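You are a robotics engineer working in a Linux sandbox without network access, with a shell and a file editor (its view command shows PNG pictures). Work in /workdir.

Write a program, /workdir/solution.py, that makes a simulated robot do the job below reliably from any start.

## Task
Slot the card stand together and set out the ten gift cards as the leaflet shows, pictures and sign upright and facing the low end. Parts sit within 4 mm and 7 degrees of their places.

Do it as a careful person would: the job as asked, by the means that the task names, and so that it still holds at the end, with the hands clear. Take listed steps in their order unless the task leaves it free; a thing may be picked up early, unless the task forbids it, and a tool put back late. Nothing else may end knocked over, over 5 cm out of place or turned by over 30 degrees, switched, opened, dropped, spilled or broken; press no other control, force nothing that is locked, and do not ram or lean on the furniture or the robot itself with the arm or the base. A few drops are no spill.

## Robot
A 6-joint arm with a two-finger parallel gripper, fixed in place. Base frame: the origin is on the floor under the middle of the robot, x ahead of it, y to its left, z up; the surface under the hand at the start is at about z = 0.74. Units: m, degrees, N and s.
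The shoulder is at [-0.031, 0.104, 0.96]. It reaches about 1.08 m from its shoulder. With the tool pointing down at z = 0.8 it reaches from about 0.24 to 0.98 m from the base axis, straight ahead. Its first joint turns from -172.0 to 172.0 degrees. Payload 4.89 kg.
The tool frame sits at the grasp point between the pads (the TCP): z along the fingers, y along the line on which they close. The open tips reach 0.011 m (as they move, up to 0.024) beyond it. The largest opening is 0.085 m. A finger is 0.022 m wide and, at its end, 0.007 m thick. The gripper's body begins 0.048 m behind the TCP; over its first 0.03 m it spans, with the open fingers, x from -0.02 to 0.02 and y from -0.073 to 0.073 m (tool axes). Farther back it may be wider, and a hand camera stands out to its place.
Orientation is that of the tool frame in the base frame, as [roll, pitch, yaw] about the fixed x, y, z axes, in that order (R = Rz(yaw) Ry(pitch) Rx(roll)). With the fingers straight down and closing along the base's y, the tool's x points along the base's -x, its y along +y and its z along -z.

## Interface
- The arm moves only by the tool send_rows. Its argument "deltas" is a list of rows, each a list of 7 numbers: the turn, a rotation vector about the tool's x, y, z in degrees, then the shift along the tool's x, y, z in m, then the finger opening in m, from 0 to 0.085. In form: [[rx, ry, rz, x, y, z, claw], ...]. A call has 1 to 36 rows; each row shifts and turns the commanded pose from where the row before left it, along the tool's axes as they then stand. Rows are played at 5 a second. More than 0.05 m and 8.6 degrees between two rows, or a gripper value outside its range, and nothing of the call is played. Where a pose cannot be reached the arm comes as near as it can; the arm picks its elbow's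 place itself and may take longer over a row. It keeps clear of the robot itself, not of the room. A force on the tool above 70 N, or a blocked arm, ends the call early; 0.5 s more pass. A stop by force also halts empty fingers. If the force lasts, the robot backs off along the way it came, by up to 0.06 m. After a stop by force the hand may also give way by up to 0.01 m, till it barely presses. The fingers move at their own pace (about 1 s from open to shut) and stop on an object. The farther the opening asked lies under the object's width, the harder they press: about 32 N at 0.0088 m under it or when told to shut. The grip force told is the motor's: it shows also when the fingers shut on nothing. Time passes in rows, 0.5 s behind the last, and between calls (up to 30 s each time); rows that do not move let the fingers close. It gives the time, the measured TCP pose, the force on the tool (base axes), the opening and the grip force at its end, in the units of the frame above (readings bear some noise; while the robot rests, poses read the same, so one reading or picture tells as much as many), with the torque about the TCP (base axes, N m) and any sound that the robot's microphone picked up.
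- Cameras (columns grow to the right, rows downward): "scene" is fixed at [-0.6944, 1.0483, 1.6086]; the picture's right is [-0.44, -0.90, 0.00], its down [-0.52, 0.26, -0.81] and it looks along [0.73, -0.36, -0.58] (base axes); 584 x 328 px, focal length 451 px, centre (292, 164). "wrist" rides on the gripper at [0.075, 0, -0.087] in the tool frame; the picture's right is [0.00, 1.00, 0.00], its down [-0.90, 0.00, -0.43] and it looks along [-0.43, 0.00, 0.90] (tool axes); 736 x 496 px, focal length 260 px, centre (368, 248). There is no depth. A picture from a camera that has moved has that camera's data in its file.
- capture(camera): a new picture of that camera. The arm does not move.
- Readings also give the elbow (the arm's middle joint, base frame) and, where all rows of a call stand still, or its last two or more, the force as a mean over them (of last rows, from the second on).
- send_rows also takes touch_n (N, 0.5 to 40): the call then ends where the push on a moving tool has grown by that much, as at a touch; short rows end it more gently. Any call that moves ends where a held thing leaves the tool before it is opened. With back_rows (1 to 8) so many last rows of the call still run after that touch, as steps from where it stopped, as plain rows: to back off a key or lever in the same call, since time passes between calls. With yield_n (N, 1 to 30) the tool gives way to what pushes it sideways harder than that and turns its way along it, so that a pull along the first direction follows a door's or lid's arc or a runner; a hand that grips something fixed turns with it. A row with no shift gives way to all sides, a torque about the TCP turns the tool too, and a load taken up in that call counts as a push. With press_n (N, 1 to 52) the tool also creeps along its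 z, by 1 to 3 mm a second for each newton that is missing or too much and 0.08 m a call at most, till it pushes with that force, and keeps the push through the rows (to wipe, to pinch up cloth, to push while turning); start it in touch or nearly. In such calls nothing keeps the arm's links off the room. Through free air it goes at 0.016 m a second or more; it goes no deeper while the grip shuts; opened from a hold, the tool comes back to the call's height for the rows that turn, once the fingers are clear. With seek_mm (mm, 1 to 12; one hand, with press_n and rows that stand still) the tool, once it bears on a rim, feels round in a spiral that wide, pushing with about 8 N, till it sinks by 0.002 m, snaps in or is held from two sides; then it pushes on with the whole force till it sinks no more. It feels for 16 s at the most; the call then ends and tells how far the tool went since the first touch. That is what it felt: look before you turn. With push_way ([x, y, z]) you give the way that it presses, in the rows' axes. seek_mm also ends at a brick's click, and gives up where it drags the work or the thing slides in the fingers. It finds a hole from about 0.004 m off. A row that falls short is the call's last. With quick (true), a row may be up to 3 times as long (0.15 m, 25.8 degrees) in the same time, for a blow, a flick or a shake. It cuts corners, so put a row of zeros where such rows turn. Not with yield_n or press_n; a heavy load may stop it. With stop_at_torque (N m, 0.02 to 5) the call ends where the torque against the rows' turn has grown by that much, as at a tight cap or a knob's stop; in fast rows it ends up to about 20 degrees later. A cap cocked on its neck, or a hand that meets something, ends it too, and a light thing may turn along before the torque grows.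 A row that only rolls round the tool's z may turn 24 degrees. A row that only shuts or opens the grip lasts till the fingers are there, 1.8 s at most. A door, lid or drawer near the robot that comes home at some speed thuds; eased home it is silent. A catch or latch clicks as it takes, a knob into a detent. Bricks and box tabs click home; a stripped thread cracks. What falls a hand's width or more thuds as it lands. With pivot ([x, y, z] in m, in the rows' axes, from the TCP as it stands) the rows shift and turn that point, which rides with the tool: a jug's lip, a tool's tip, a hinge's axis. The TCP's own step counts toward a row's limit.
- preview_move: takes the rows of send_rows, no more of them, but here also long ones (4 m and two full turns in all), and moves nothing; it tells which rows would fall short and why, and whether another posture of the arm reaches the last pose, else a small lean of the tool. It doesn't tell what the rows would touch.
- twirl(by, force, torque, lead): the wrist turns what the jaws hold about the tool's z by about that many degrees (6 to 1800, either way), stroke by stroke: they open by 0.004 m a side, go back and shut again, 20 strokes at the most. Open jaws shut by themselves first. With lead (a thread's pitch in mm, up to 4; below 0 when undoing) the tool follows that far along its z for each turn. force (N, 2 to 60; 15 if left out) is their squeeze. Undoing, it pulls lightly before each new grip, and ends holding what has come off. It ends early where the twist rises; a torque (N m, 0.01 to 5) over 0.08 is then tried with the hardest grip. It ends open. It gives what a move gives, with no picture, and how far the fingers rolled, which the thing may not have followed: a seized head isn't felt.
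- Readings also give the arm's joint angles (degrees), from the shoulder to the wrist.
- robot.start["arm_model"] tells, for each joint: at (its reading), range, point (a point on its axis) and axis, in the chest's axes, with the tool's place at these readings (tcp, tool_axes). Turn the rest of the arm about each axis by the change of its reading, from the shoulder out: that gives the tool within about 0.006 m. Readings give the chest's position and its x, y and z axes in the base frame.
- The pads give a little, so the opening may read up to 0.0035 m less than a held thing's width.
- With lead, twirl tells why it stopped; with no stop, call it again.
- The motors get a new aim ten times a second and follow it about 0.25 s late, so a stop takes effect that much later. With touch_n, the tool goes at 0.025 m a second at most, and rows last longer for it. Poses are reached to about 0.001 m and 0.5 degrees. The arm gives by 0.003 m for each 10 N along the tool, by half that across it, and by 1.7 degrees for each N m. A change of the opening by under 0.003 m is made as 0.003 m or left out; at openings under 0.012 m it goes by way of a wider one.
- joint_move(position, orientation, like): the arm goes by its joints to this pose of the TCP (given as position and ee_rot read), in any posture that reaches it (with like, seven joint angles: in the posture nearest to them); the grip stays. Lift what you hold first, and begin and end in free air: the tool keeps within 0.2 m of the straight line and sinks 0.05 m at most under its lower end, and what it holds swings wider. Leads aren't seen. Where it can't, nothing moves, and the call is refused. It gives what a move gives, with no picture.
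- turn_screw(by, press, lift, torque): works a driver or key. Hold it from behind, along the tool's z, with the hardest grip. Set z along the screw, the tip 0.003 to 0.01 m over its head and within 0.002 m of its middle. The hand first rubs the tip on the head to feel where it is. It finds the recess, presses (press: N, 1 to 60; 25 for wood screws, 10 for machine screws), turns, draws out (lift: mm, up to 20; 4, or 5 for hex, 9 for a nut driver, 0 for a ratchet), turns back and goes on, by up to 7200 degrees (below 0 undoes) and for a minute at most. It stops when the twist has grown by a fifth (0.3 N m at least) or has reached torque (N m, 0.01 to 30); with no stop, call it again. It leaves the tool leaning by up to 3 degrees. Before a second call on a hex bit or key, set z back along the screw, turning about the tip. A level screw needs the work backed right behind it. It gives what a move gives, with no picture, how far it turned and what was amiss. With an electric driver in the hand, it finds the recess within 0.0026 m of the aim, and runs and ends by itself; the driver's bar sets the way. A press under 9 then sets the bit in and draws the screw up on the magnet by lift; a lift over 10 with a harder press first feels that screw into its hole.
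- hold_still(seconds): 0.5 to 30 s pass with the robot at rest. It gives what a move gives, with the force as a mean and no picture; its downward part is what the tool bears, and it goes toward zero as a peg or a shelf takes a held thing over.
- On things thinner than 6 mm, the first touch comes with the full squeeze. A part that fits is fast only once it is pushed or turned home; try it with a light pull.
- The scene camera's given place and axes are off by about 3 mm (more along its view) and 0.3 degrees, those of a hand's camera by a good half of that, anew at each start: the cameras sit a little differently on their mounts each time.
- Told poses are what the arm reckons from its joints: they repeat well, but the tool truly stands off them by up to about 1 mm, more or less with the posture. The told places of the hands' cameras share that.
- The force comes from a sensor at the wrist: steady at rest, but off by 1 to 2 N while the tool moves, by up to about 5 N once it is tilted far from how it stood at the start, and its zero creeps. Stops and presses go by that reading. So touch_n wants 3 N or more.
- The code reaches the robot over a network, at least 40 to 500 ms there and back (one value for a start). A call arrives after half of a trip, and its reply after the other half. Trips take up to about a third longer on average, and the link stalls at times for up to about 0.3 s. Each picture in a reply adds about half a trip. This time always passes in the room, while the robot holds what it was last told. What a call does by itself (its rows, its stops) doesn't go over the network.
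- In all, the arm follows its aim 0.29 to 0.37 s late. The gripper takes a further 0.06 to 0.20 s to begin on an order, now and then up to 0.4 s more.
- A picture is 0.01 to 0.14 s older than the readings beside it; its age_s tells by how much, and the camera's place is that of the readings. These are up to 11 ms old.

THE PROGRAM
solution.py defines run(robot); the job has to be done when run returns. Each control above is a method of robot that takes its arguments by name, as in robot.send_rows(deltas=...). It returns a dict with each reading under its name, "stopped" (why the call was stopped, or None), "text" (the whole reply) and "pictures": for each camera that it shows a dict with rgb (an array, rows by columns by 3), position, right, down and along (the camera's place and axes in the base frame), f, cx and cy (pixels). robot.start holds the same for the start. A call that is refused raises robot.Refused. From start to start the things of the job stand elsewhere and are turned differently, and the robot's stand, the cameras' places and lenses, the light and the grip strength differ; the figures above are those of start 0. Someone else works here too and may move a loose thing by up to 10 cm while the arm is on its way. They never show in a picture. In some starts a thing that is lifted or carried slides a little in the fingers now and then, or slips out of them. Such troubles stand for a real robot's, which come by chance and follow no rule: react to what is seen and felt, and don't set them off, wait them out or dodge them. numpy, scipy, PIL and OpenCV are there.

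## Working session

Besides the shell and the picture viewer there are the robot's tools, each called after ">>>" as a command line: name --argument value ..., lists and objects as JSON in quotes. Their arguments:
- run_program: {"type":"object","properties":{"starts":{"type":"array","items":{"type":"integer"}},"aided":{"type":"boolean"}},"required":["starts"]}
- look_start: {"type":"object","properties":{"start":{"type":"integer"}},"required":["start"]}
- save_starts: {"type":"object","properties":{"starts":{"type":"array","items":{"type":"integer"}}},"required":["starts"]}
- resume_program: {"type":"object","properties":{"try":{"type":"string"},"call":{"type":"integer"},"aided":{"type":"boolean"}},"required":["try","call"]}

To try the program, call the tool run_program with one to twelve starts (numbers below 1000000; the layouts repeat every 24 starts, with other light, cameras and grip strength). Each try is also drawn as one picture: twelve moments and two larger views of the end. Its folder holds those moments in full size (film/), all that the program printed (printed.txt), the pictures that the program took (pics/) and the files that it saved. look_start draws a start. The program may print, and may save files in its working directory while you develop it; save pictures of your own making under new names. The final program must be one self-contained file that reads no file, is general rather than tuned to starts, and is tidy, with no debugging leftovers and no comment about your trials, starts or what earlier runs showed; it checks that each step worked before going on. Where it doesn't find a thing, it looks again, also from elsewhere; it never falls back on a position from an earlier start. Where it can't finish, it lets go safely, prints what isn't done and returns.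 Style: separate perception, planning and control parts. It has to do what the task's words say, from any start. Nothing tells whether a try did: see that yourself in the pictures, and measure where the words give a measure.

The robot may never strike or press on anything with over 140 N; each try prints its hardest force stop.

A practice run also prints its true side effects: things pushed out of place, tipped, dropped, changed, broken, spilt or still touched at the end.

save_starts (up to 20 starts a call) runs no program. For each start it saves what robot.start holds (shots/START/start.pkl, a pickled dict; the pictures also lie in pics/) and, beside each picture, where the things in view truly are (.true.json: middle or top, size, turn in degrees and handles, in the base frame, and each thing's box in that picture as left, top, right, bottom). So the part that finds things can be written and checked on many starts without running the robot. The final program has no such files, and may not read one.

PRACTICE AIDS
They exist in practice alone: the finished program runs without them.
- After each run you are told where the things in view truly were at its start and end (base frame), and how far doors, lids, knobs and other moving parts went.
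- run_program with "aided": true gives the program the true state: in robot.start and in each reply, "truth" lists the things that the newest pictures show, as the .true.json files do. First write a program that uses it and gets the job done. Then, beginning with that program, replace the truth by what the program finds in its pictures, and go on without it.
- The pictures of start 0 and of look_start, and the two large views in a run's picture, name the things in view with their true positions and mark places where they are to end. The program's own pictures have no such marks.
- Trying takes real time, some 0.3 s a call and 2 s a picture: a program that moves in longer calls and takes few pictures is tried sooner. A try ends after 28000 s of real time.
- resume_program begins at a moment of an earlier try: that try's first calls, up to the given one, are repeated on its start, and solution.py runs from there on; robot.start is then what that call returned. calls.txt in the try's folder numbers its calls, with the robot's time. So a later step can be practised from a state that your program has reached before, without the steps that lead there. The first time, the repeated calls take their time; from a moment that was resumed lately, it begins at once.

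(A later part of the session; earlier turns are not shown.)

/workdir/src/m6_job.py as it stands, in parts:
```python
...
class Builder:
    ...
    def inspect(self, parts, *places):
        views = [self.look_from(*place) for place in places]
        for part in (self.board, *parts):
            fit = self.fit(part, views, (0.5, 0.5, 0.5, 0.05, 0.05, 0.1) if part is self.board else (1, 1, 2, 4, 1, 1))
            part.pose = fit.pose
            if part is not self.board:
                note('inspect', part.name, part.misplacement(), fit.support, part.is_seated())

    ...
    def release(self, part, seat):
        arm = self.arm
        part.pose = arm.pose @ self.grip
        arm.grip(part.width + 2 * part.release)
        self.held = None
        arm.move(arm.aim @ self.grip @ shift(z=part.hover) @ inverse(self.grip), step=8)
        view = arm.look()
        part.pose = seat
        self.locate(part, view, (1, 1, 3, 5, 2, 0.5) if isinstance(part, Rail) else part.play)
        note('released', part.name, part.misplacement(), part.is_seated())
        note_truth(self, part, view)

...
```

```bash
cd /workdir && cat src/m4_planning.py src/m5_control.py dev/hooks.py dev/resume.py dev/lg.py dev/m2.py build.sh
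```

```text
# ======================================================================================
# Planning: reach and paths
# ======================================================================================

class Setback(Exception):
    """A step did not go as planned."""


class Kinematics:
    """The arm's joints, from the model that the robot tells at the start."""

    def __init__(self, start):
        model, chest = start["arm_model"], np.array(start["chest position"]) * 1000
        used = [i for i, axis in enumerate(model["axis"]) if np.any(axis)]
        self.at, self.range = np.array(model["at"])[used], np.array(model["range"])[used]
        self.axes = [np.array(model["axis"][i]) / np.linalg.norm(model["axis"][i]) for i in used]
        self.points = np.array(model["point"])[used] * 1000 + chest
        axes = Rotation.from_euler("xyz", start["ee_rot"], degrees=True).as_matrix()
        self.tool = pose_of(axes, np.array(model["tcp"]) * 1000 + chest)

    def azimuth(self, pose):
        x, y = pose[:2, 3] - self.points[0, :2]
        return np.degrees(np.arctan2(y, x))

    def roll(self, pose):
        """About what the last joint reads with the fingers pointing down at this pose."""
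        return wrap(self.azimuth(pose) - 10 + 180 - heading(pose))

    def joints(self, target):
        """The joint angles that reach the target with the elbow up, or None."""
        angles = np.array([self.azimuth(target) - 10, 30, 80, 110, 90, self.roll(target)])
        for _ in range(30):
            pose, axes, points = np.eye(4), [], []
            for axis, point, angle in zip(self.axes, self.points, angles - self.at):
                axes.append(pose[:3, :3] @ axis)
                points.append(apply(pose, point))
                pose = pose @ shift(*point) @ turn(axis, angle) @ shift(*-point)
            pose = pose @ self.tool
            lever = 300.0
            spin = Rotation.from_matrix(target[:3, :3] @ pose[:3, :3].T).as_rotvec()
            error = np.r_[target[:3, 3] - pose[:3, 3], spin * lever]
            if np.linalg.norm(error) < 0.5:
                return angles
            jacobian = np.hstack([np.cross(axes, pose[:3, 3] - np.array(points)), np.array(axes) * lever]).T
            step = np.degrees(np.linalg.solve(jacobian.T @ jacobian + 100 * np.eye(6), jacobian.T @ error))
            angles = angles + step * min(1.0, 20 / np.abs(step).max())
        return None

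    def reaches(self, pose, bend=22.0):
        """Whether the pose is reached with a bent elbow and no joint near its end."""
        angles = self.joints(pose)
        return (angles is not None and angles[2] > bend
                and np.all(angles > self.range[:, 0] + 8) and np.all(angles < self.range[:, 1] - 8))

    def line(self, start, end, step, angle):
        """Poses along a straight line, turning the way round that the last joint allows."""
        swing = wrap(self.azimuth(end) - self.azimuth(start)) - (self.roll(end) - self.roll(start))
        if abs(wrap(heading(end) - heading(start))) < 20 and abs(swing) < 90:
            swing = 0.0
        rest = twist_of(inverse(start) @ turn(Z, -swing) @ end)[3:]
        travel = end[:3, 3] - start[:3, 3]
        count = max(np.linalg.norm(travel) / step, (abs(swing) + np.linalg.norm(rest)) / angle)
        count = max(1, int(np.ceil(count - 1e-6)))
        return [pose_of((turn(Z, swing * s) @ start @ twist(np.r_[0, 0, 0, rest * s]))[:3, :3],
                        start[:3, 3] + travel * s) for s in np.arange(1, count + 1) / count]


class Skyline:
    """The height of the tallest thing near each place on the table."""

    CELL, REACH, MARGIN = 4.0, 900.0, 12.0

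    def __init__(self, frame, solids):
        self.local = inverse(frame)
        size = int(2 * self.REACH / self.CELL)
        self.heights = np.full((size, size), TABLE_Z, np.float32)
        blocks = [apply(self.local @ pose, list(itertools.product(*block.T))) for pose, boxes in solids for block in boxes]
        for corners in sorted(blocks, key=lambda c: c[:, 2].max()):
            cv2.fillConvexPoly(self.heights, cv2.convexHull(self.cells(corners)), float(corners[:, 2].max()))
        self.heights = cv2.dilate(self.heights, np.ones((5, 5))) + self.MARGIN

    def cells(self, points):
        return np.clip((points[:, :2] + self.REACH) / self.CELL, 0, len(self.heights) - 1).astype(np.int32)

    def lift(self, tool, points):
        """How far the tool must rise for the points that ride on it to be clear."""
        points = apply(self.local @ tool, points)
        column, row = self.cells(points).T
        return max(0.0, (self.heights[row, column] - points[:, 2]).max())


def arch(heights):
    """The lowest concave curve over a row of heights."""
    heights = np.array(heights, float)
    for _ in range(len(heights) ** 2):
        heights[1:-1] = np.maximum(heights[1:-1], (heights[:-2] + heights[2:]) / 2)
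    return heights


def route(kinematics, skyline, start, goal, points):
    """The corners of a way that rises straight up, arches over everything and comes straight down."""
    line = [start, *kinematics.line(start, goal, 10.0, 2.5)]
    levels = np.array([pose[2, 3] for pose in line])
    lifts = arch(levels + [skyline.lift(pose, points) for pose in line]) - levels
    return [raised(pose, lift) for pose, lift in zip(line, lifts)]


@functools.lru_cache(maxsize=None)
def hand_points(opening):
    """Points all over the hand, in the tool's frame."""
    return skin([*gripper_solids(np.eye(4), opening), (np.eye(4), CAMERA_HOUSING)], 7.0)


def grasp_pose(x, z, opening, facing=0.0, lean=0.0):
    """The tool's pose in a part's frame with the finger tips at (x, z), closing along its y.

    facing 0 puts the camera toward the part's +x, 180 toward -x; lean tips the hand toward +x.
    """
    return shift(x, 0, z) @ turn(Y, lean) @ turn(Z, facing) @ FINGERS_DOWN @ shift(z=-tip_reach(opening))


def hand_pose(frame, x, y, z, facing=-90.0, tilt=0.0):
    """The hand over a place; a tilt above zero turns the fingers toward the camera's side."""
    return frame @ shift(x, y, z) @ turn(Z, facing) @ FINGERS_DOWN @ turn(Y, tilt)


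def raised(pose, height):
    return shift(z=height) @ pose


# ======================================================================================
# Planning: how each kind of part is handled
# ======================================================================================

def spiral(pitch_x, pitch_y, count):
    """Offsets around a place, the nearest first."""
    cells = sorted(itertools.product(range(-4, 5), repeat=2), key=lambda c: np.hypot(*c))
    return [(i * pitch_x, j * pitch_y) for i, j in cells[:count]]


class Part:
    """A piece of the kit.  Its origin lies where it is set in; the fingers close along its y."""

    width = PLATE               # between the pads
    gaps = (9.0, 5.0, 3.0)      # room left beside it for each finger, the most first
    release = 4.0               # how far each finger backs off to let go
    hover = 32.0                # height over the grasp from which it is looked at
    rim = TAB_DEPTH             # height over its seat at which it begins to go in
    tilt = 0.0                  # it goes in with its top leaning toward the low end by this much
    hook = 0.0                  # ... and feels for its seat this far to the back and the front
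    turns = (0,)                # turns about z after which it looks the same
    play = (0.7, 0.5, 0.3, 4.0, 0.3, 0.4)       # how freely it stands in a slot
    offsets = spiral(0.7, 0.7, 21)              # where to try when it does not go in

    def __init__(self, name, shape, pose, bearers=(), place=None):
        self.name, self.shape, self.pose, self.bearers, self.place = name, shape, pose, bearers, place
        self.done = False

    def solid(self):
        return self.pose, self.shape.boxes

    def seat(self):
        return self.bearers[0].pose @ self.place

    def entering(self, seat, x, y, z):
        """Its pose on the way in, at an offset from the seat."""
        return seat @ shift(x, y, z) @ turn(X, self.tilt)

    def misplacement(self):
        return min((difference(self.seat(), self.pose @ turn(Z, angle)) for angle in self.turns),
                   key=lambda error: abs(error[5]))

    def is_seated(self):
        error = np.abs(self.misplacement())
        return np.all(error < self.tolerance)


class Side(Part):
    tolerance = (2.0, 2.0, 1.5, 2.0, 1.2, 2.0)

    def grasps(self):
        return [grasp_pose(-3, 36, self.width, 180)]


class Rail(Part):
    """It goes in tilted: its front edge finds the steps' notches, and the hand clears the rail above."""

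    width, gaps, release, hover, turns = RAIL_WIDTH, (7.0, 4.0, 2.0, 1.2), 2.5, 45.0, (0, 180)
    rim, tilt, hook = NOTCH_DEPTH + RAIL_NOTCH, 8.0, 1.2
    play = (2.0, 2.0, 0.5, 1.0, 0.3, 1.0)
    offsets = [(x, 0.0) for x in (0, 0, 0.5, -0.5, 1.0, -1.0, 0.25, -0.25, 0.75, -0.75, 1.5, -1.5, 2.0, -2.0)]
    tolerance = (3.0, 2.0, 1.3, 3.0, 0.6, 1.0)

    def seat(self):
        board, *sides = self.bearers
        notches = [apply(inverse(board.pose) @ side.pose, self.place) for side in sides]
        x, y, _ = np.mean(notches, axis=0)
        return board.pose @ shift(x, y, self.place[2] + RAIL_HEIGHT - self.rim)

    def entering(self, seat, x, y, z):
        ceiling = RAIL_NOTCH - RAIL_HEIGHT
        rise = RAIL_WIDTH / 2 * np.sin(np.radians(self.tilt))
        return seat @ shift(x, y, z + ceiling + rise) @ turn(X, self.tilt) @ shift(z=-ceiling)

    def grasps(self):
        return [grasp_pose(x, -depth, self.width, facing) for x in (0, 20, -20, 40, -40, 60, -60, 80, -80)
                for depth in (12, 7, 5.5) for facing in (0, 180)]


class Card(Part):
    width, gaps, release, hover, rim, tilt = CARD_THICKNESS, (9.0, 6.0, 4.0), 4.0, 30.0, SLOT_DEPTH, -1.7
    offsets = spiral(1.0, 1.3, 21)
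    tolerance = (2.5, 2.5, 2.5, 6.5, 2.5, 3.0)

    def grasps(self):
        return [grasp_pose(0, CARD_HEIGHT - depth, self.width, facing, lean) for lean in (0, 15, 25, 35, 45)
                for facing in (0, 180) for depth in (16, 12)]


class Topper(Part):
    rim, turns = SOCKET_DEPTH, (0, 180)
    play = (0.5, 0.5, 0.3, 2.0, 2.0, 2.0)
    tolerance = (2.0, 2.0, 2.5, 6.0, 6.0, 6.5)

    def grasps(self):
        return [grasp_pose(0, 67, self.width, facing, lean) for lean in (0, 15, 25) for facing in (0, 180)]


class Sign(Part):
    """It is held by one end with the hand leaning outward, clear of the cards behind its slot."""

    release, rim, tilt = 3.0, SIGN_DEPTH, 3.0
    tolerance = (2.0, 2.0, 2.0, 6.5, 1.2, 2.0)

    def grasps(self):
        return [grasp_pose(end * x, 24, self.width, facing if end > 0 else 180 - facing, end * lean)
                for x, lean in ((70, 50), (74, 55)) for facing in (180, 0) for end in (-1, 1)]


def plan_grasp(kinematics, part, start, seat, solids, margin):
    """The first grasp that is in reach and clear of all else, both at the part's start and at the seat.

    Returns the part's pose as it is to be taken, the tool's pose in that frame and the opening; or None.
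    """
    def clear(pose, opening):
        return clearance(apply(pose, hand_points(opening)), solids) > margin

    def in_reach(pose):
        return kinematics.reaches(pose) and kinematics.reaches(raised(pose, 100), bend=14)

    for grasp in part.grasps():
        seated = part.entering(seat, 0, 0, 0) @ grasp
        if clear(seated, part.width) and clear(seated, part.width + 2 * part.release) and in_reach(seated):
            for angle, gap in itertools.product(part.turns, part.gaps):
                pose, opening = start @ turn(Z, angle), part.width + 2 * gap
                if clear(pose @ grasp, opening) and in_reach(pose @ grasp):
                    return pose, grasp, opening
    return None


def plan_move(kinematics, part, solids, stopovers):
    """Where to take the part next and how: to its seat, or to a stopover where the grasp can be changed."""
    for margin in (1.5, 0.3):
        plan = plan_grasp(kinematics, part, part.pose, part.seat(), solids, margin)
        if plan:
            return None, *plan
        for stopover in stopovers:
            plan = plan_grasp(kinematics, part, part.pose, stopover, solids, margin)
            if plan and plan_grasp(kinematics, part, stopover, part.seat(), solids, margin + 1):
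                return stopover, *plan
    raise Setback(f"there is no room to grip the {part.name}")


# ======================================================================================
# Control
# ======================================================================================

class Arm:
    """Absolute moves, the grip, forces and pictures, on top of the robot's relative rows."""

    def __init__(self, robot):
        self.robot, self.kinematics = robot, Kinematics(robot.start)
        self.take_readings(robot.start)
        self.aim, self.claw = self.pose.copy(), min(self.opening, 85.0)
        self.mount_error, self.mounts = np.eye(4), []

    def take_readings(self, reply):
        axes = Rotation.from_euler("xyz", reply["ee_rot"], degrees=True).as_matrix()
        self.pose = pose_of(axes, np.array(reply["position"]) * 1000)
        self.force, self.torque = np.array(reply["wrist_force"], float), np.array(reply["torque"], float)
        self.opening, self.squeeze = reply["grip_width"] * 1000, reply["grip_force"]

    def play(self, poses, rest=0, **options):
        """Sends poses as rows, then rests for so many rows; returns why the arm stopped, if it did."""
        poses = [*poses, *[None] * rest]
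        for first in range(0, len(poses), 36):
            rows = []
            for pose in poses[first:first + 36]:
                step = np.zeros(6) if pose is None else difference(self.aim, pose)
                step = np.r_[step[:3].round(1), step[3:].round(2)]
                self.aim = self.aim @ twist(step)
                rows.append([*step[3:].tolist(), *(step[:3] / 1000).round(4).tolist(), round(self.claw / 1000, 4)])
            reply = self.robot.send_rows(deltas=rows, **options)
            self.take_readings(reply)
            if reply["stopped"]:
                self.aim = self.pose.copy()
                return reply["stopped"]
        return None

    def path(self, *targets, step=40.0, angle=8.0):
        """Straight lines through the targets, with a pause at each corner."""
        poses, start = [], self.aim
        for target in targets:
            poses += [start] * bool(poses) + self.kinematics.line(start, target, step, angle)
            start = target
        return poses

    def follow(self, poses, rest=2):
        """A move through free air; the aim is kept in step with where the tool really went."""
        stopped = self.play(poses, rest)
        if stopped:
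            raise Setback(f"the arm was stopped: {stopped}")
        error = difference(self.aim, self.pose)
        astray = np.linalg.norm(error[:3]) > 2.0 or np.linalg.norm(error[3:]) > 0.8
        self.aim = self.aim @ twist(error * (1.0 if astray else 0.15))

    def move(self, *targets, step=40.0, angle=8.0, rest=2):
        self.follow(self.path(*targets, step=step, angle=angle), rest)

    def sweep(self, corners, goal):
        """Rises to the first corner, passes through all of them, and comes down to the goal."""
        fine = [pose for a, b in zip(corners, corners[1:]) for pose in self.kinematics.line(a, b, 10.1, 2.6)]
        rise = self.kinematics.line(self.aim, corners[0], 30.0, 8.0)
        descent = self.kinematics.line(corners[-1], goal, 25.0, 8.0)
        self.follow([*rise, None, *fine[2::3], corners[-1], None, *descent])

    def push(self, *targets, step=2.0, limit=15.0):
        """A slow move that may meet something, and ends early if that takes more than limit newtons."""
        return self.play(self.path(*targets, step=step, angle=step), rest=3, touch_n=limit)

    def grip(self, opening):
        self.claw = float(opening)
        self.play([], rest=1)

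    def view_of(self, picture):
        view = View(picture, opening=self.opening)
        self.mounts.append(twist_of(inverse(self.pose) @ view.camera))
        view.tool = view.camera @ inverse(twist(np.mean(self.mounts, axis=0)))
        view.camera = view.camera @ self.mount_error
        return view

    def look(self):
        return self.view_of(self.robot.capture(camera="wrist")["pictures"]["wrist"])

    def look_from_afar(self):
        return View(self.robot.capture(camera="scene")["pictures"]["scene"])




# ---- development hooks (not part of the final program) ----
import pickle as _pk, time as _time, base64 as _b64
np.set_printoptions(precision=2, suppress=True, linewidth=200)
_LOG = {'views': [], 'fits': [], 'calls': [], 'checkpoints': {}, 'truths': []}
_BASE = [0]
_OUT = open('notes.txt', 'w')
def note(*a): print(*a, file=_OUT, flush=True)
_print = print
def print(*a, **k):
    _print(*a, **k)
    if not k: _print('PRINT', *a, file=_OUT, flush=True)
def _shape_name(shape):
    for k, v in list(globals().items()):
        if v is shape: return k
    for k, v in RAILS.items():
        if v is shape: return k
    return '?'
_view_init = View.__init__
def _vi(self, picture, *a, **k):
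    _view_init(self, picture, *a, **k)
    self.index = len(_LOG['views']); self.call = ncall(); self.truth = _LOG.get('truth'); _LOG['views'].append(self)
    cv2.imwrite(f'v{self.index:03d}.png', self.rgb[..., ::-1])
View.__init__ = _vi
_fit_shape = fit_shape
def fit_shape(views, shape, guess, spread, solids=(), **k):
    f = _fit_shape(views, shape, guess, spread, solids, **k)
    _LOG['fits'].append(dict(views=[v.index for v in views], shape=_shape_name(shape), guess=guess, spread=spread, solids=list(solids), k=k, pose=f.pose, support=f.support))
    note(f"      fit#{len(_LOG['fits'])-1} {_shape_name(shape)} v{[v.index for v in views]} d={difference(guess, f.pose)} sup={f.support:.2f} {f.groups}")
    return f
class _Spy:
    def __init__(s, r): s.r = r; s.start = r.start; s.Refused = r.Refused
    def __getattr__(s, name):
        def call(**k):
            out = getattr(s.r, name)(**k)
            _LOG['calls'].append((name, k, {a: b for a, b in out.items() if a not in ('pictures', 'truth')}))
            heard = [l for l in out.get('text', '').split('\n') if 'sound' in l or 'heard' in l]
            if out.get('stopped') or heard: note('   CALL', ncall(), 'stopped:', out.get('stopped'), heard)
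            if out.get('truth'): _LOG['truth'] = out['truth']
            return out
        return call
def ncall(): return _BASE[0] + len(_LOG['calls'])
def note_truth(b, part, view):
    t = _LOG.get('truth') or []
    key = {'side': 'side', 'card': part.name.split()[0], 'sign': 'sign'}.get(part.name.split()[-1], part.name)
    bx = part.shape.boxes; mid = apply(part.pose, (bx[:, 0].min(0) + bx[:, 1].max(0)) / 2)
    for t in (t['things'] if isinstance(t, dict) else t):
        d = part.pose[:3, :3].T @ (np.array(t['centre']) * 1000 - mid)
        if key in t['name'] and (key != 'side' or np.linalg.norm(d) < 80):
            note('      truth-belief', d, 'yaw', round(float(wrap(t['yaw'] - heading(part.pose))), 1), 'tilt', t['tilt'], 'believed', round(float(np.degrees(np.arccos(min(1, part.pose[2, 2])))), 1))
def checkpoint(b):
    plain = lambda o: {k: v for k, v in o.__dict__.items() if k not in ('robot', 'kinematics', 'shape', 'bearers', 'place')}
    _LOG['checkpoints'][ncall()] = dict(kit=b.kit, arm=plain(b.arm), kin=b.arm.kinematics.__dict__, board=b.board.pose, parts=[plain(p) for p in b.parts], call=ncall())
    _LOG['checkpoints'][ncall()] = _pk.loads(_pk.dumps(_LOG['checkpoints'][ncall()]))
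def make_builder(robot):
    if not globals().get('RESUME'): return Builder(robot)
    c = _pk.loads(_b64.b64decode(RESUME)); _BASE[0] = c['call']
    b = Builder.__new__(Builder); b.arm = Arm.__new__(Arm); b.arm.__dict__.update(c['arm']); b.arm.robot = robot
    b.arm.kinematics = Kinematics.__new__(Kinematics); b.arm.kinematics.__dict__.update(c['kin'])
    b.kit = c['kit']; b.board = Part('base', BOARD, c['board']); b.held = b.grip = None; b.list_parts()
    for p, d in zip(b.parts, c['parts']): p.__dict__.update(d)
    return b
_run = run
def run(robot):
    t0 = _time.time()
    try: _run(_Spy(robot))
    finally:
        _LOG['views'] = [{k: v for k, v in view.__dict__.items() if k in ('camera', 'focal', 'centre', 'tool', 'opening', 'index', 'call', 'truth')} for view in _LOG['views']]
        _pk.dump(_LOG, open('log.pkl', 'wb'))
        print('calls', ncall(), 'views', len(_LOG['views']), 'real', round(_time.time() - t0))
"""resume.py RUN CALL: builds a solution that goes on from that checkpoint"""
import sys,glob,pickle,base64,subprocess
D=glob.glob(f'/workdir/runs/{int(sys.argv[1]):03d}_*')[0]; L=pickle.load(open(D+'/log.pkl','rb'))
print(D,list(L['checkpoints']))
open('/workdir/dev/resume_state.py','w').write('\nRESUME = %r\n'%base64.b64encode(pickle.dumps(L['checkpoints'][int(sys.argv[2])])))
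subprocess.run('./build.sh src/m6_job.py dev/hooks.py dev/resume_state.py '+' '.join(sys.argv[3:]),shell=True,cwd='/workdir')
"""helpers to load a run's log"""
import sys,glob,pickle; sys.path.insert(0,'/workdir/dev')
from core import *
np.set_printoptions(precision=2,suppress=True,linewidth=200)
def loadrun(n):
    D=glob.glob(f'/workdir/runs/{int(n):03d}_*')[0]; L=pickle.load(open(D+'/log.pkl','rb'))
    class VS:
        def __getitem__(s,i):
            v=View.__new__(View); v.__dict__.update(L['views'][i]); v.rgb=cv2.imread(f'{D}/v{i:03d}.png')[...,::-1].copy(); v.white=white_of(v.rgb); return v
        def __len__(s): return len(L['views'])
    return L,VS()
def rectify(v,frame,ur,vr,s=8,grid=10,gain=1.3):
    "frame's x-z plane"
    U,V=np.meshgrid(np.arange(ur[0],ur[1],1/s),np.arange(vr[1],vr[0],-1/s))
    q=v.project(apply(frame,np.stack([U,0*U,V],-1)))[0].astype(np.float32)
    im=cv2.convertScaleAbs(cv2.remap(v.rgb[...,::-1].copy(),q[...,0],q[...,1],cv2.INTER_CUBIC),alpha=gain); ov=im.copy()
    if grid:
        for a in range(int(np.ceil(ur[0]/grid))*grid,int(ur[1]),grid):
            x=int((a-ur[0])*s); cv2.line(ov,(x,0),(x,im.shape[0]),(255,255,0),1)
            for i in (im,ov): cv2.putText(i,str(a),(x+2,12),0,0.4,(0,0,255),1)
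        for a in range(int(np.ceil(vr[0]/grid))*grid,int(vr[1]),grid):
            y=int((vr[1]-a)*s); cv2.line(ov,(0,y),(im.shape[1],y),(255,255,0),1)
            for i in (im,ov): cv2.putText(i,str(a),(2,y-2),0,0.4,(0,0,255),1)
    return cv2.addWeighted(im,0.7,ov,0.3,0)
def overlay(v,shape,pose,solids=(),s=3,pad=25,gain=1.3,size=None):
    m=EdgeMarks(v,shape,pose,solids).match(2)
    allp=v.project(apply(pose,np.r_[shape.start,shape.end]))[0]
    P=m.pixels if len(m.pixels)>3 else allp
    lo=np.clip(P.min(0)-pad,0,None).astype(int); hi=np.minimum(P.max(0)+pad,v.rgb.shape[1::-1]).astype(int)
    if size: s=min(size[0]/(hi-lo)[0],size[1]/(hi-lo)[1])
    im=cv2.convertScaleAbs(cv2.resize(v.rgb[lo[1]:hi[1],lo[0]:hi[0],::-1],None,fx=s,fy=s,interpolation=cv2.INTER_CUBIC),alpha=gain)
    r=m.misfit(pose)
    for p,e in zip(m.pixels,r):
        cv2.circle(im,tuple(np.round(((p-lo+.5)*s-.5)*16).astype(int)),20,(0,255,0) if abs(e)<.9 else (0,0,255),-1,cv2.LINE_AA,4)
    if size:
        out=np.zeros((size[1],size[0],3),np.uint8); im=im[:size[1],:size[0]]; out[:im.shape[0],:im.shape[1]]=im; im=out
    return im
def save(ims,cols=99,name='a'):
    h=max(i.shape[0] for i in ims); 
    rows=[np.hstack([np.pad(i,((0,h-i.shape[0]),(0,2),(0,0))) for i in ims[k:k+cols]]) for k in range(0,len(ims),cols)]
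    w=max(r.shape[1] for r in rows)
    cv2.imwrite(f'/workdir/view/{name}.png',np.vstack([np.pad(r,((0,2),(0,w-r.shape[1]),(0,0))) for r in rows]))
import cv2,numpy as np,sys,glob
D=glob.glob(f'/workdir/runs/{sys.argv[1]}*')[0]; names=sys.argv[2].split(','); cols=int(sys.argv[3]) if len(sys.argv)>3 else 2
sc=float(sys.argv[4]) if len(sys.argv)>4 else 1
ims=[]
for n in names:
    im=cv2.imread(f'{D}/v{int(n):03d}.png'); im=cv2.resize(im,(736,496)) if im.shape[0]!=496 else im
    if sc!=1: im=cv2.resize(im,None,fx=sc,fy=sc,interpolation=cv2.INTER_AREA if sc<1 else cv2.INTER_CUBIC)
    cv2.putText(im,n,(5,25),0,0.8,(0,0,255),2); ims.append(im)
while len(ims)%cols: ims.append(ims[0]*0)
cv2.imwrite('/workdir/view/m.png',np.vstack([np.hstack(ims[i:i+cols]) for i in range(0,len(ims),cols)]))
#!/bin/bash
# usage: build.sh [tail files...]
cd /workdir; cat src/m[1-5]*.py > dev/core.py; cat dev/core.py "$@" > solution.py; python3 -m py_compile solution.py
```

```bash
cd /workdir && python3 dev/m2.py 011 22,34,38,42 2 1 && ls runs/011_start6 | head -20
```

```text
calls.txt
film
film.png
log.pkl
notes.txt
pics
printed.txt
solution.py
v000.png
v001.png
v002.png
v003.png
v004.png
v005.png
v006.png
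v007.png
v008.png
v009.png
v010.png
v011.png
```

View /workdir/view/m.png

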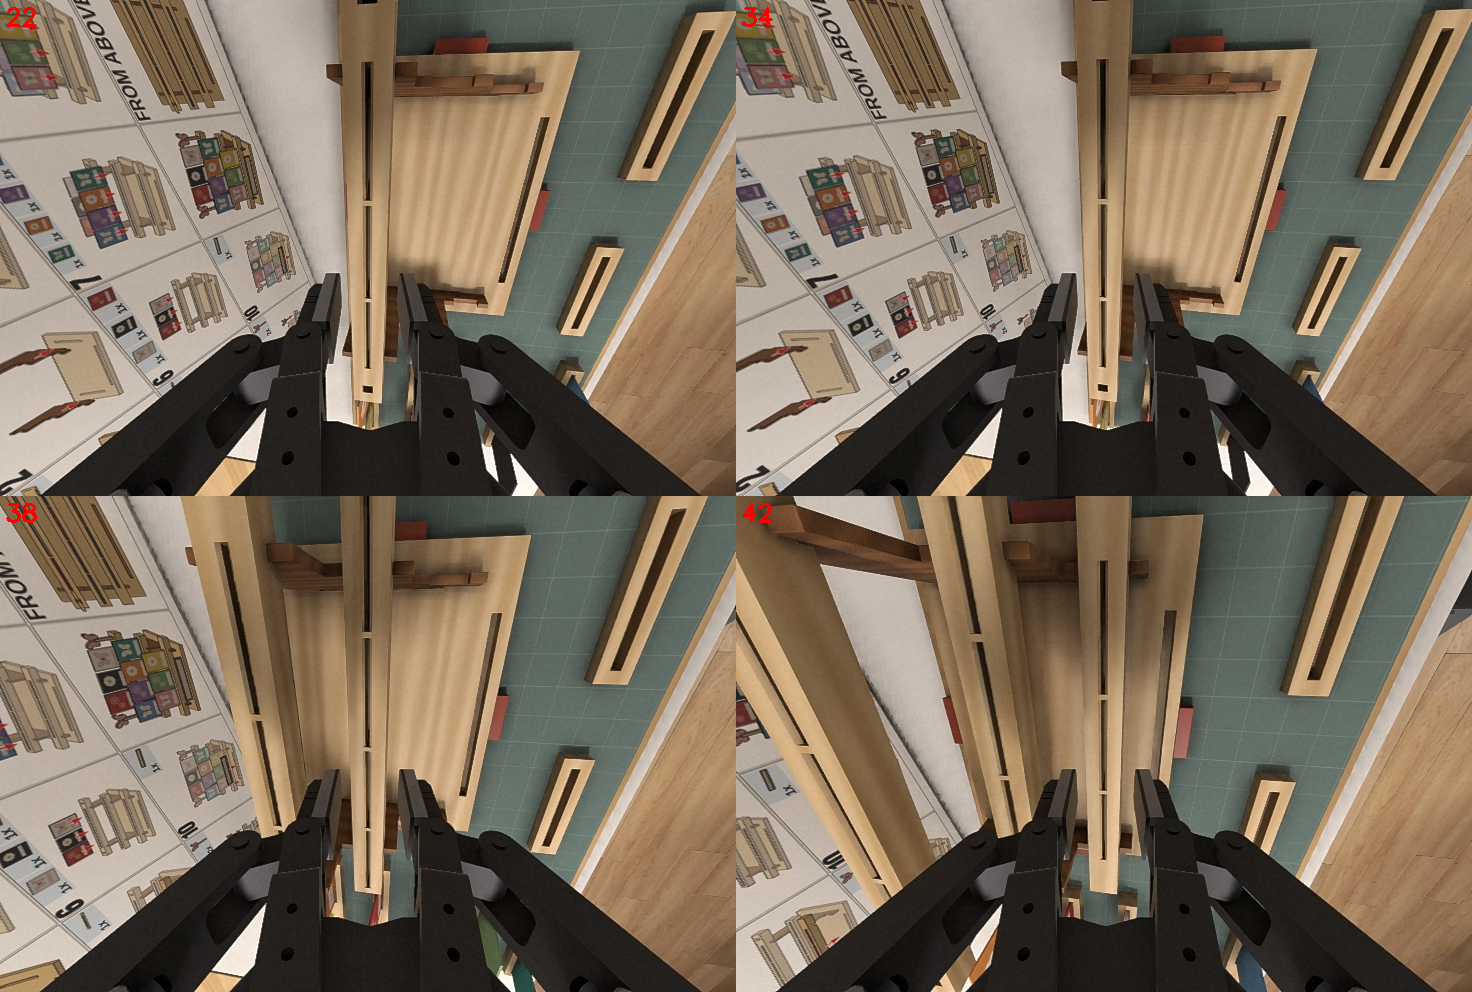

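```bash
cd /workdir && python3 - <<'E'
import re
p='src/m6_job.py'; s=open(p).read()
s=s.replace("(1, 1, 3, 5, 2, 0.5) if isinstance(part, Rail)","(1, 1, 3, 0.5, 2, 0.5) if isinstance(part, Rail)")
s=s.replace("else (1, 1, 2, 4, 1, 1))","else (1, 1, 2, 0.5 if isinstance(part, Rail) else 4, 1, 1))")
open(p,'w').write(s)
p='src/m4_planning.py'; s=open(p).read()
s=s.replace("tolerance = (3.0, 2.0, 1.3, 3.0, 0.6, 1.0)","tolerance = (3.0, 2.0, 1.9, 3.0, 0.6, 1.0)")
s=s.replace("play = (2.0, 2.0, 0.5, 1.0, 0.3, 1.0)","play = (2.0, 2.0, 0.5, 0.5, 0.3, 1.0)")
open(p,'w').write(s)
E
python3 dev/resume.py 11 143
```

```text
/workdir/runs/011_start6 [14, 32, 53, 123, 143]
```

>>> resume_program --try "011_start6" --call 143 --aided true

```text
start 6: the program ran to its end; ended at 516 s after 98 calls; force stops 0; side effects: none; picture: runs/012_start6/film.png
truly, at the start (base frame, m): stepped side middle [0.185, 0.564, 0.814], turned -135.0 degrees; stepped side middle [0.31, 0.44, 0.814], turned 45.0 degrees; three slot rail middle [0.503, 0.395, 0.765], turned 45.0 degrees; four slot rail middle [0.542, 0.356, 0.765], turned 45.0 degrees; socket rail middle [0.463, 0.435, 0.765], turned 45.0 degrees; pink gift card middle [0.131, 0.859, 0.802], turned -45.0 degrees; green gift card middle [0.114, 0.7, 0.802], turned -45.0 degrees; yellow gift card middle [0.174, 0.903, 0.802], turned -45.0 degrees; blue gift card middle [0.07, 0.656, 0.802], turned -45.0 degrees; purple gift card middle [0.087, 0.815, 0.802], turned -45.0 degrees; orange gift card middle [0.245, 0.832, 0.802], turned -45.0 degrees; teal gift card middle [-0.001, 0.727, 0.802], turned -45.0 degrees; red gift card middle [0.201, 0.788, 0.802], turned -45.0 degrees; black gift card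 middle [0.043, 0.771, 0.802], turned -45.0 degrees; white gift card middle [0.157, 0.744, 0.802], turned -45.0 degrees; stand sign middle [0.54, 0.271, 0.775], turned -135.0 degrees
truly, at the end (base frame, m): stepped side middle [0.3, 0.696, 0.814], turned -45.0 degrees; stepped side middle [0.442, 0.555, 0.814], turned -45.0 degrees; three slot rail middle [0.338, 0.592, 0.785], turned -45.0 degrees; four slot rail middle [0.371, 0.625, 0.827], turned -45.0 degrees; socket rail middle [0.404, 0.659, 0.869], turned 135.0 degrees; pink gift card middle [0.132, 0.86, 0.802], turned -45.0 degrees; green gift card middle [0.115, 0.702, 0.802], turned -45.0 degrees; yellow gift card middle [0.175, 0.904, 0.802], turned -45.0 degrees; blue gift card middle [0.299, 0.7, 0.868], turned -45.0 degrees; purple gift card middle [0.088, 0.816, 0.802], turned -45.0 degrees; orange gift card middle [0.246, 0.833, 0.802], turned -45.0 degrees; teal gift card middle [0.0, 0.728, 0.802], turned -45.0 degrees; red gift card middle [0.356, 0.708, 0.91], turned -45.0 degrees; black gift card middle [0.404, 0.659, 0.91], turned -45.0 degrees; white gift card middle [0.452, 0.609, 0.91], turned -45.0 degrees; stand sign middle [0.54, 0.271, 0.775], turned -135.0 degrees
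there is no room to grip the purple card
STOP there is no room to grip the purple card
calls 241 views 22 real 260
```

```bash
cd /workdir && cut -c1-200 runs/012_start6/notes.txt
```

```text
== three slot rail call 143
      fit#0 three slot rail v[0] d=[-0.14 -0.26  0.46 -0.04 -0.24 -0.02] sup=0.97 [(225, 232), (9, 9), (0, 0)]
grasp [  0.     0.    16.83 180.     0.     0.  ] 38.0
gripped 24.0 36.0 [-0.5 -0.1  0.7]
      fit#1 three slot rail v[1] d=[-0.18 -0.21 -0.03 -0.01  0.05 -0.02] sup=1.00 [(207, 207), (11, 11), (0, 0)]
      truth-belief [-0.34 -0.76 -1.22] yaw 0.0 tilt 0 believed 0.2
      fit#2 three slot rail v[2] d=[-0.02  0.   -0.04  0.01  0.02 -0.04] sup=0.89 [(184, 207), (11, 11), (0, 0)]
      truth-belief [ 1.87 -0.51 -0.76] yaw 0.1 tilt 8 believed 8.3
      fit#3 BOARD v[2] d=[ 0.2  -0.36 -0.85 -0.07 -0.05 -0.02] sup=0.81 [(123, 138), (22, 27), (0, 0)]
      fit#4 SIDE v[2] d=[ 0.    0.03  0.01 -0.02  0.   -0.  ] sup=0.00 [(0, 3), (2, 2), (3, 5)]
      fit#5 SIDE v[2] d=[0.02 0.17 0.03 0.05 0.   0.05] sup=0.50 [(21, 29), (5, 10), (85, 96)]
   feel 155 [ 0.51  0.78  4.82  0.13  0.07 -0.18] aim [0.05 0.76 5.23] F [ 0.35 -0.78 -0.9 ] T [0.05 0.04 0.01]
   feel 156 [ 0.48  0.78  3.81  0.13  0.17 -0.19] aim [-0.05  0.56  3.73] F [ 0.21 -0.78  0.2 ] T [0.06 0.07 0.02]
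   feel 157 [ 0.46  0.44  2.76  0.24  0.47 -0.23] aim [-0.04  0.16  1.33] F [ 1.06 -0.63  2.8 ] T [0.04 0.3  0.03]
   feel 158 [-0.    1.45  2.72  0.53  0.37 -0.22] aim [-0.04 -0.24 -1.97] F [ 2.06 -0.47  8.5 ] T [0.12 0.21 0.05]
   feel 159 [0.73 0.86 1.17 0.04 0.03 0.23] aim [ 0.46 -0.24 -1.97] F [ 0.08 -1.75  6.4 ] T [-0.09 -0.11 -0.03]
      fit#6 three slot rail v[3] d=[ 0.49  0.32  1.42  0.1  -0.04  0.16] sup=0.95 [(216, 227), (9, 9), (0, 0)]
released three slot rail [ 0.49  0.32  1.42  0.1  -0.04  0.16] True
      truth-belief [ 1.62 -0.4  -0.79] yaw -0.2 tilt 0 believed 0.3
== red card call 163
      fit#7 CARD v[4] d=[ 0.09  0.18 -0.    0.49  0.    0.94] sup=0.61 [(23, 38), (0, 2), (34, 43)]
      fit#8 CARD v[4] d=[ 0.03 -0.78 -0.04 -3.34  0.05  0.03] sup=0.87 [(38, 38), (2, 2), (48, 55)]
grasp [  0.     0.    97.03 180.     0.     0.  ] 20.2
gripped 2.0 29.2 [-0.3  0.   0.1]
      fit#9 CARD v[5] d=[ 0.45 -0.7  -0.01 -0.3  -0.08 -0.28] sup=0.68 [(11, 16), (2, 2), (34, 50)]
      truth-belief [ 1.76 -0.07 -0.69] yaw 0.1 tilt 6 believed 6.1
      fit#10 CARD v[6] d=[ 0.07  0.42  0.01  0.2  -0.05  0.02] sup=0.82 [(15, 16), (2, 2), (41, 50)]
      truth-belief [ 1.78 -0.67 -0.02] yaw 0.1 tilt 1 believed 1.0
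      fit#11 socket rail v[6] d=[-0.1   0.39  0.1  -0.    0.    0.09] sup=0.80 [(128, 160), (4, 4), (0, 0)]
   feel 173 [ 0.06 -0.67  7.79 -0.18  0.04  0.25] aim [ 0.02 -0.26  7.51] F [-0.99 -0.14  0.01] T [ 0.01 -0.08  0.03]
   feel 174 [-0.02 -0.49  5.09 -0.18  0.04  0.25] aim [ 0.02 -0.16  5.01] F [-0.21  0.2  -0.21] T [-0.05  0.05  0.01]
   feel 175 [ 0.05 -0.6   2.39 -0.18  0.04  0.25] aim [ 0.02 -0.05  2.51] F [-0.14 -0.15 -0.29] T [0.02 0.05 0.02]
   feel 176 [ 0.04 -0.62  0.29 -0.18  0.04  0.25] aim [0.02 0.05 0.01] F [-0.28  0.15  0.19] T [-0.03  0.03  0.03]
   feel 177 [ 0.04 -0.65 -2.21 -0.18  0.04  0.25] aim [ 0.02  0.06 -2.49] F [-0.07 -0.2   0.21] T [0.01 0.06 0.02]
   feel 178 [-0.11 -0.38 -3.51 -0.18  0.04  0.25] aim [ 0.02  0.16 -4.99] F [-0.42 -0.44  3.02] T [ 0.04 -0.01  0.01]
      fit#12 CARD v[7] d=[ 0.24 -0.53 -0.02 -0.8   0.01  0.29] sup=0.76 [(29, 38), (1, 2), (50, 57)]
released red card [ 0.24 -0.53 -0.02 -0.8   0.01  0.29] True
      truth-belief [ 1.49 -0.71 -3.23] yaw -0.5 tilt 2 believed 1.6
== black card call 182
      fit#13 CARD v[8] d=[ 0.32  1.59  0.02  0.57  0.06 -1.08] sup=0.63 [(24, 38), (0, 2), (40, 56)]
      fit#14 CARD v[8] d=[-0.2  -0.66  0.02 -2.84  0.02 -0.14] sup=0.68 [(26, 38), (2, 2), (45, 55)]
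grasp [  0.     0.    97.03 180.     0.     0.  ] 20.2
gripped 2.0 29.6 [-0.3 -0.5  0.4]
      fit#15 CARD v[9] d=[ 0.58 -0.37 -0.07 -0.1  -0.05 -0.07] sup=0.65 [(12, 16), (2, 2), (34, 52)]
      truth-belief [ 1.93  0.07 -1.15] yaw -0.1 tilt 6 believed 5.6
      fit#16 CARD v[10] d=[ 0.13 -0.12 -0.   -0.12 -0.01 -0.1 ] sup=0.69 [(11, 16), (2, 2), (47, 52)]
      truth-belief [ 1.21 -0.21 -0.57] yaw 0.0 tilt 1 believed 0.5
      fit#17 socket rail v[10] d=[-0.1  -0.12 -0.09 -0.    0.   -0.01] sup=0.84 [(112, 134), (8, 8), (0, 0)]
   feel 192 [-0.01 -0.9   7.3  -0.19  0.02 -0.14] aim [ 0.   -0.21  7.45] F [ 0.07  0.47 -0.72] T [-0.01  0.01  0.02]
   feel 193 [ 0.13 -0.78  5.1  -0.19  0.02 -0.14] aim [-0.   -0.2   4.95] F [ 0.07  0.49 -0.02] T [ 0.01 -0.01  0.02]
   feel 194 [ 0.26 -0.82  2.2  -0.19  0.02 -0.14] aim [-0.01 -0.09  2.45] F [ 0.07  0.48 -0.42] T [ 0.01 -0.01  0.02]
   feel 195 [ 0.12 -0.84  0.1  -0.19  0.02 -0.14] aim [-0.01  0.02 -0.04] F [ 0.71  0.54 -0.62] T [-0.02  0.08  0.02]
   feel 196 [-0.1  -0.81 -3.   -0.19  0.02 -0.14] aim [-0.02  0.03 -2.54] F [ 0.5   0.34 -0.42] T [0.01 0.04 0.02]
   feel 197 [-0.2  -0.57 -3.1  -0.09  0.12 -0.14] aim [-0.02  0.14 -5.04] F [0.71 0.41 3.18] T [-0.01  0.12  0.03]
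      fit#18 CARD v[11] d=[-0.44 -1.81  0.03 -1.8  -0.1   0.02] sup=0.53 [(20, 38), (0, 2), (39, 47)]
      fit#19 CARD v[11] d=[ 0.92  1.54 -0.09 -0.97  0.23 -0.1 ] sup=0.79 [(38, 38), (1, 2), (45, 57)]
released black card [ 0.92  1.54 -0.09 -0.97  0.23 -0.1 ] True
      truth-belief [ 0.37 -0.9  -4.29] yaw -0.1 tilt 0 believed 1.4
== white card call 201
      fit#20 CARD v[12] d=[-0.47 -0.69 -0.01 -0.68 -0.16 -0.63] sup=0.66 [(29, 38), (1, 2), (37, 56)]
grasp [  0.     0.    97.03 180.     0.     0.  ] 20.2
gripped 2.0 29.6 [ 0.  -0.4  0.4]
      fit#21 CARD v[13] d=[ 0.47 -0.37  0.04 -0.09 -0.2  -0.26] sup=0.50 [(10, 16), (2, 2), (26, 52)]
      truth-belief [ 2.32 -0.04 -0.82] yaw -0.0 tilt 4 believed 4.2
      fit#22 CARD v[14] d=[ 0.05  0.32 -0.02  0.17 -0.05 -0.17] sup=0.94 [(22, 23), (1, 2), (49, 52)]
      truth-belief [ 2.35  0.07 -0.97] yaw 0.1 tilt 1 believed 1.0
      fit#23 socket rail v[14] d=[ 0.15  0.07  0.12 -0.   -0.01  0.01] sup=0.69 [(50, 72), (11, 11), (0, 0)]
   feel 211 [-0.34 -0.1   7.54  0.1  -0.1   0.09] aim [-0.01 -0.19  7.47] F [ 1.06 -0.22 -0.09] T [0.04 0.09 0.03]
   feel 212 [-0.35 -0.13  5.04  0.1  -0.1   0.09] aim [-0.02 -0.19  4.97] F [ 0.35 -0.23 -0.29] T [ 0.04 -0.02  0.01]
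   feel 213 [-0.35 -0.31  2.14  0.1  -0.1   0.09] aim [-0.04 -0.09  2.47] F [ 0.92 -0.37 -0.39] T [0.06 0.07 0.04]
   feel 214 [-0.14  0.16 -0.37  0.1  -0.1   0.09] aim [ 0.05  0.   -0.03] F [ 0.99 -0.02 -0.5 ] T [0.01 0.09 0.02]
   feel 215 [-0.08  0.2  -2.57  0.1  -0.1   0.09] aim [ 0.03  0.1  -2.53] F [ 0.71 -0.01 -0.3 ] T [0.01 0.04 0.03]
   feel 216 [ 0.19  0.26 -3.47  0.11 -0.3   0.1 ] aim [ 0.02  0.1  -5.03] F [ 0.64 -0.08  3.2 ] T [-0.   -0.03  0.02]
      fit#24 CARD v[15] d=[ 0.23 -0.14 -0.    0.45  0.08  0.18] sup=0.79 [(22, 28), (0, 2), (51, 56)]
released white card [ 0.23 -0.14 -0.    0.45  0.08  0.18] True
      truth-belief [ 1.31  0.06 -4.57] yaw -0.4 tilt 3 believed 2.8
== blue card call 220
      fit#25 CARD v[16] d=[0.05 0.32 0.03 0.12 0.   0.23] sup=0.61 [(22, 36), (0, 2), (31, 45)]
      fit#26 CARD v[16] d=[-0.14 -0.44 -0.03 -3.1  -0.02  0.2 ] sup=0.87 [(35, 36), (2, 2), (48, 55)]
grasp [  0.     0.   101.03 180.     0.     0.  ] 20.2
gripped 2.0 29.9 [ 0.1 -0.5 -0.2]
      fit#27 CARD v[17] d=[ 0.43  0.95  0.01  0.76 -0.09  0.03] sup=0.54 [(28, 28), (1, 2), (27, 50)]
      truth-belief [ 2.15 -0.78 -0.51] yaw -0.2 tilt 6 believed 5.0
      fit#28 CARD v[18] d=[-0.01 -1.18 -0.02 -0.78  0.02 -0.08] sup=0.94 [(15, 16), (2, 2), (48, 50)]
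      truth-belief [ 1.9   0.19 -0.98] yaw -0.0 tilt 4 believed 3.9
      fit#29 four slot rail v[18] d=[-0.04  0.02 -0.31  0.   -0.01  0.11] sup=0.59 [(92, 155), (4, 4), (0, 0)]
   feel 230 [ 0.02 -0.61  7.19 -0.28 -0.11 -0.03] aim [-0.01 -0.21  7.51] F [-0.35  0.65 -0.38] T [-0.01  0.03  0.05]
   feel 231 [ 0.02 -0.64  5.18 -0.28 -0.11 -0.03] aim [-0.01 -0.11  5.01] F [-0.28  0.42  0.01] T [0.02 0.06 0.03]
   feel 232 [ 0.08 -0.56  2.38 -0.28 -0.11 -0.03] aim [-0.   -0.11  2.51] F [-0.85  0.29 -0.19] T [ 0.01 -0.01  0.03]
   feel 233 [ 0.01 -0.24  0.4  -0.28 -0.11 -0.03] aim [-0.   -0.    0.01] F [-1.41  0.15 -0.3 ] T [ 0.03 -0.1   0.06]
   feel 234 [ 0.09 -0.02 -2.2  -0.28 -0.11  0.07] aim [ 0.    0.1  -2.49] F [-0.99  0.55  0.51] T [-0.03 -0.03  0.06]
   feel 235 [ 0.09  0.28 -2.58 -0.28 -0.11  0.07] aim [ 0.    0.2  -4.99] F [-0.77  0.26  3.81] T [-0.04 -0.02  0.07]
      fit#30 CARD v[19] d=[-0.06  0.9  -0.02  0.47  0.01 -0.62] sup=0.42 [(32, 38), (0, 2), (23, 55)]
      fit#31 CARD v[19] d=[ 0.52 -1.38  0.01 -2.35  0.08 -0.34] sup=0.75 [(36, 38), (1, 2), (42, 56)]
released blue card [ 0.52 -1.38  0.01 -2.35  0.08 -0.34] True
      truth-belief [ 1.08  1.25 -3.57] yaw 0.3 tilt 3 believed 3.8
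== purple card call 239
PRINT there is no room to grip the purple card
PRINT STOP there is no room to grip the purple card
PRINT calls 241 views 22 real 260
```

View /workdir/runs/012_start6/film.png

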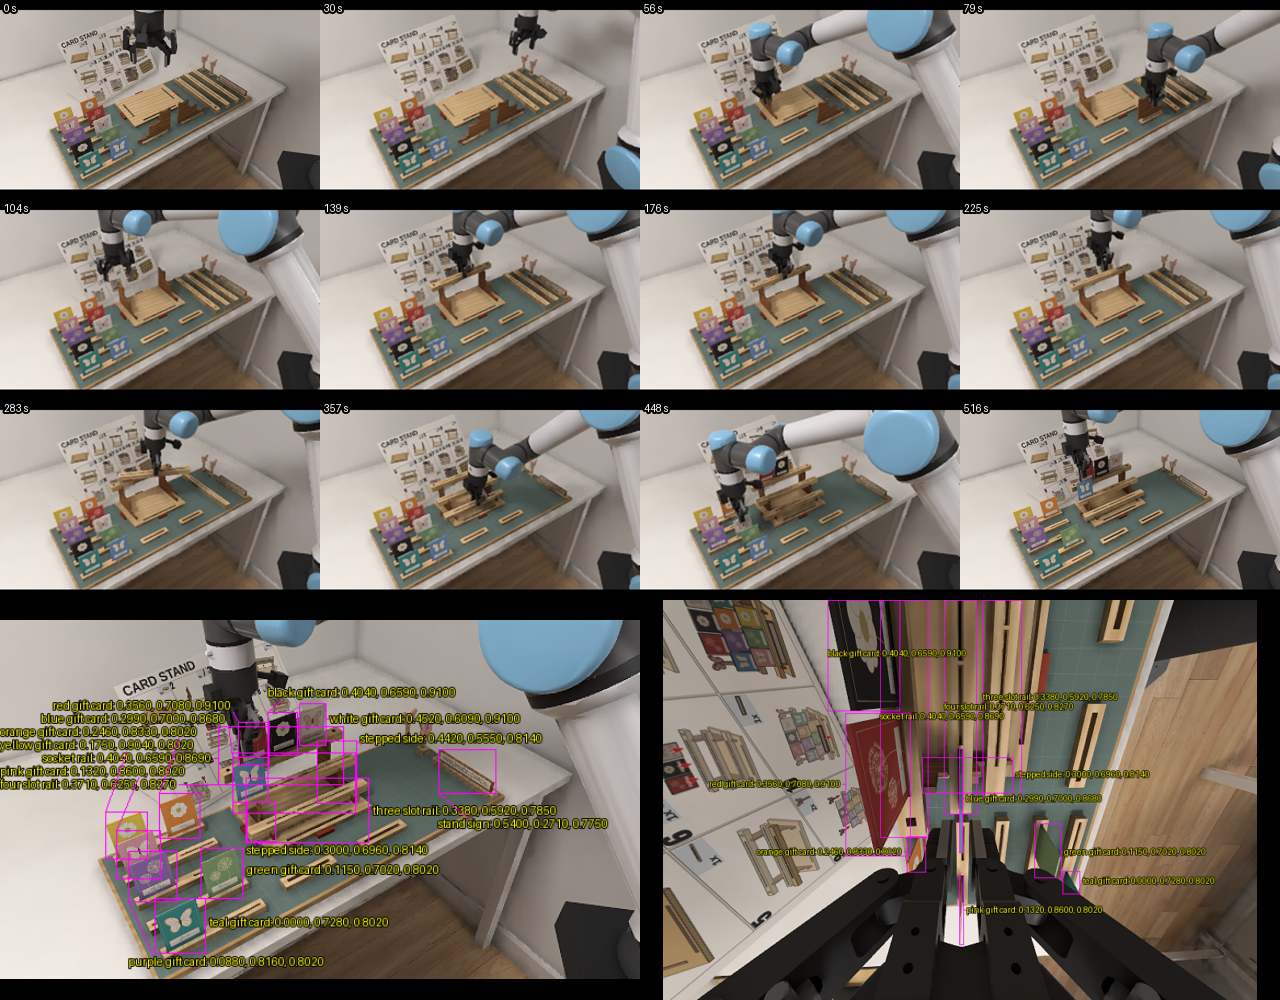

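```bash
cd /workdir && python3 dev/m2.py 012 4,5,6,7 2 1
```

```text
(no output)
```

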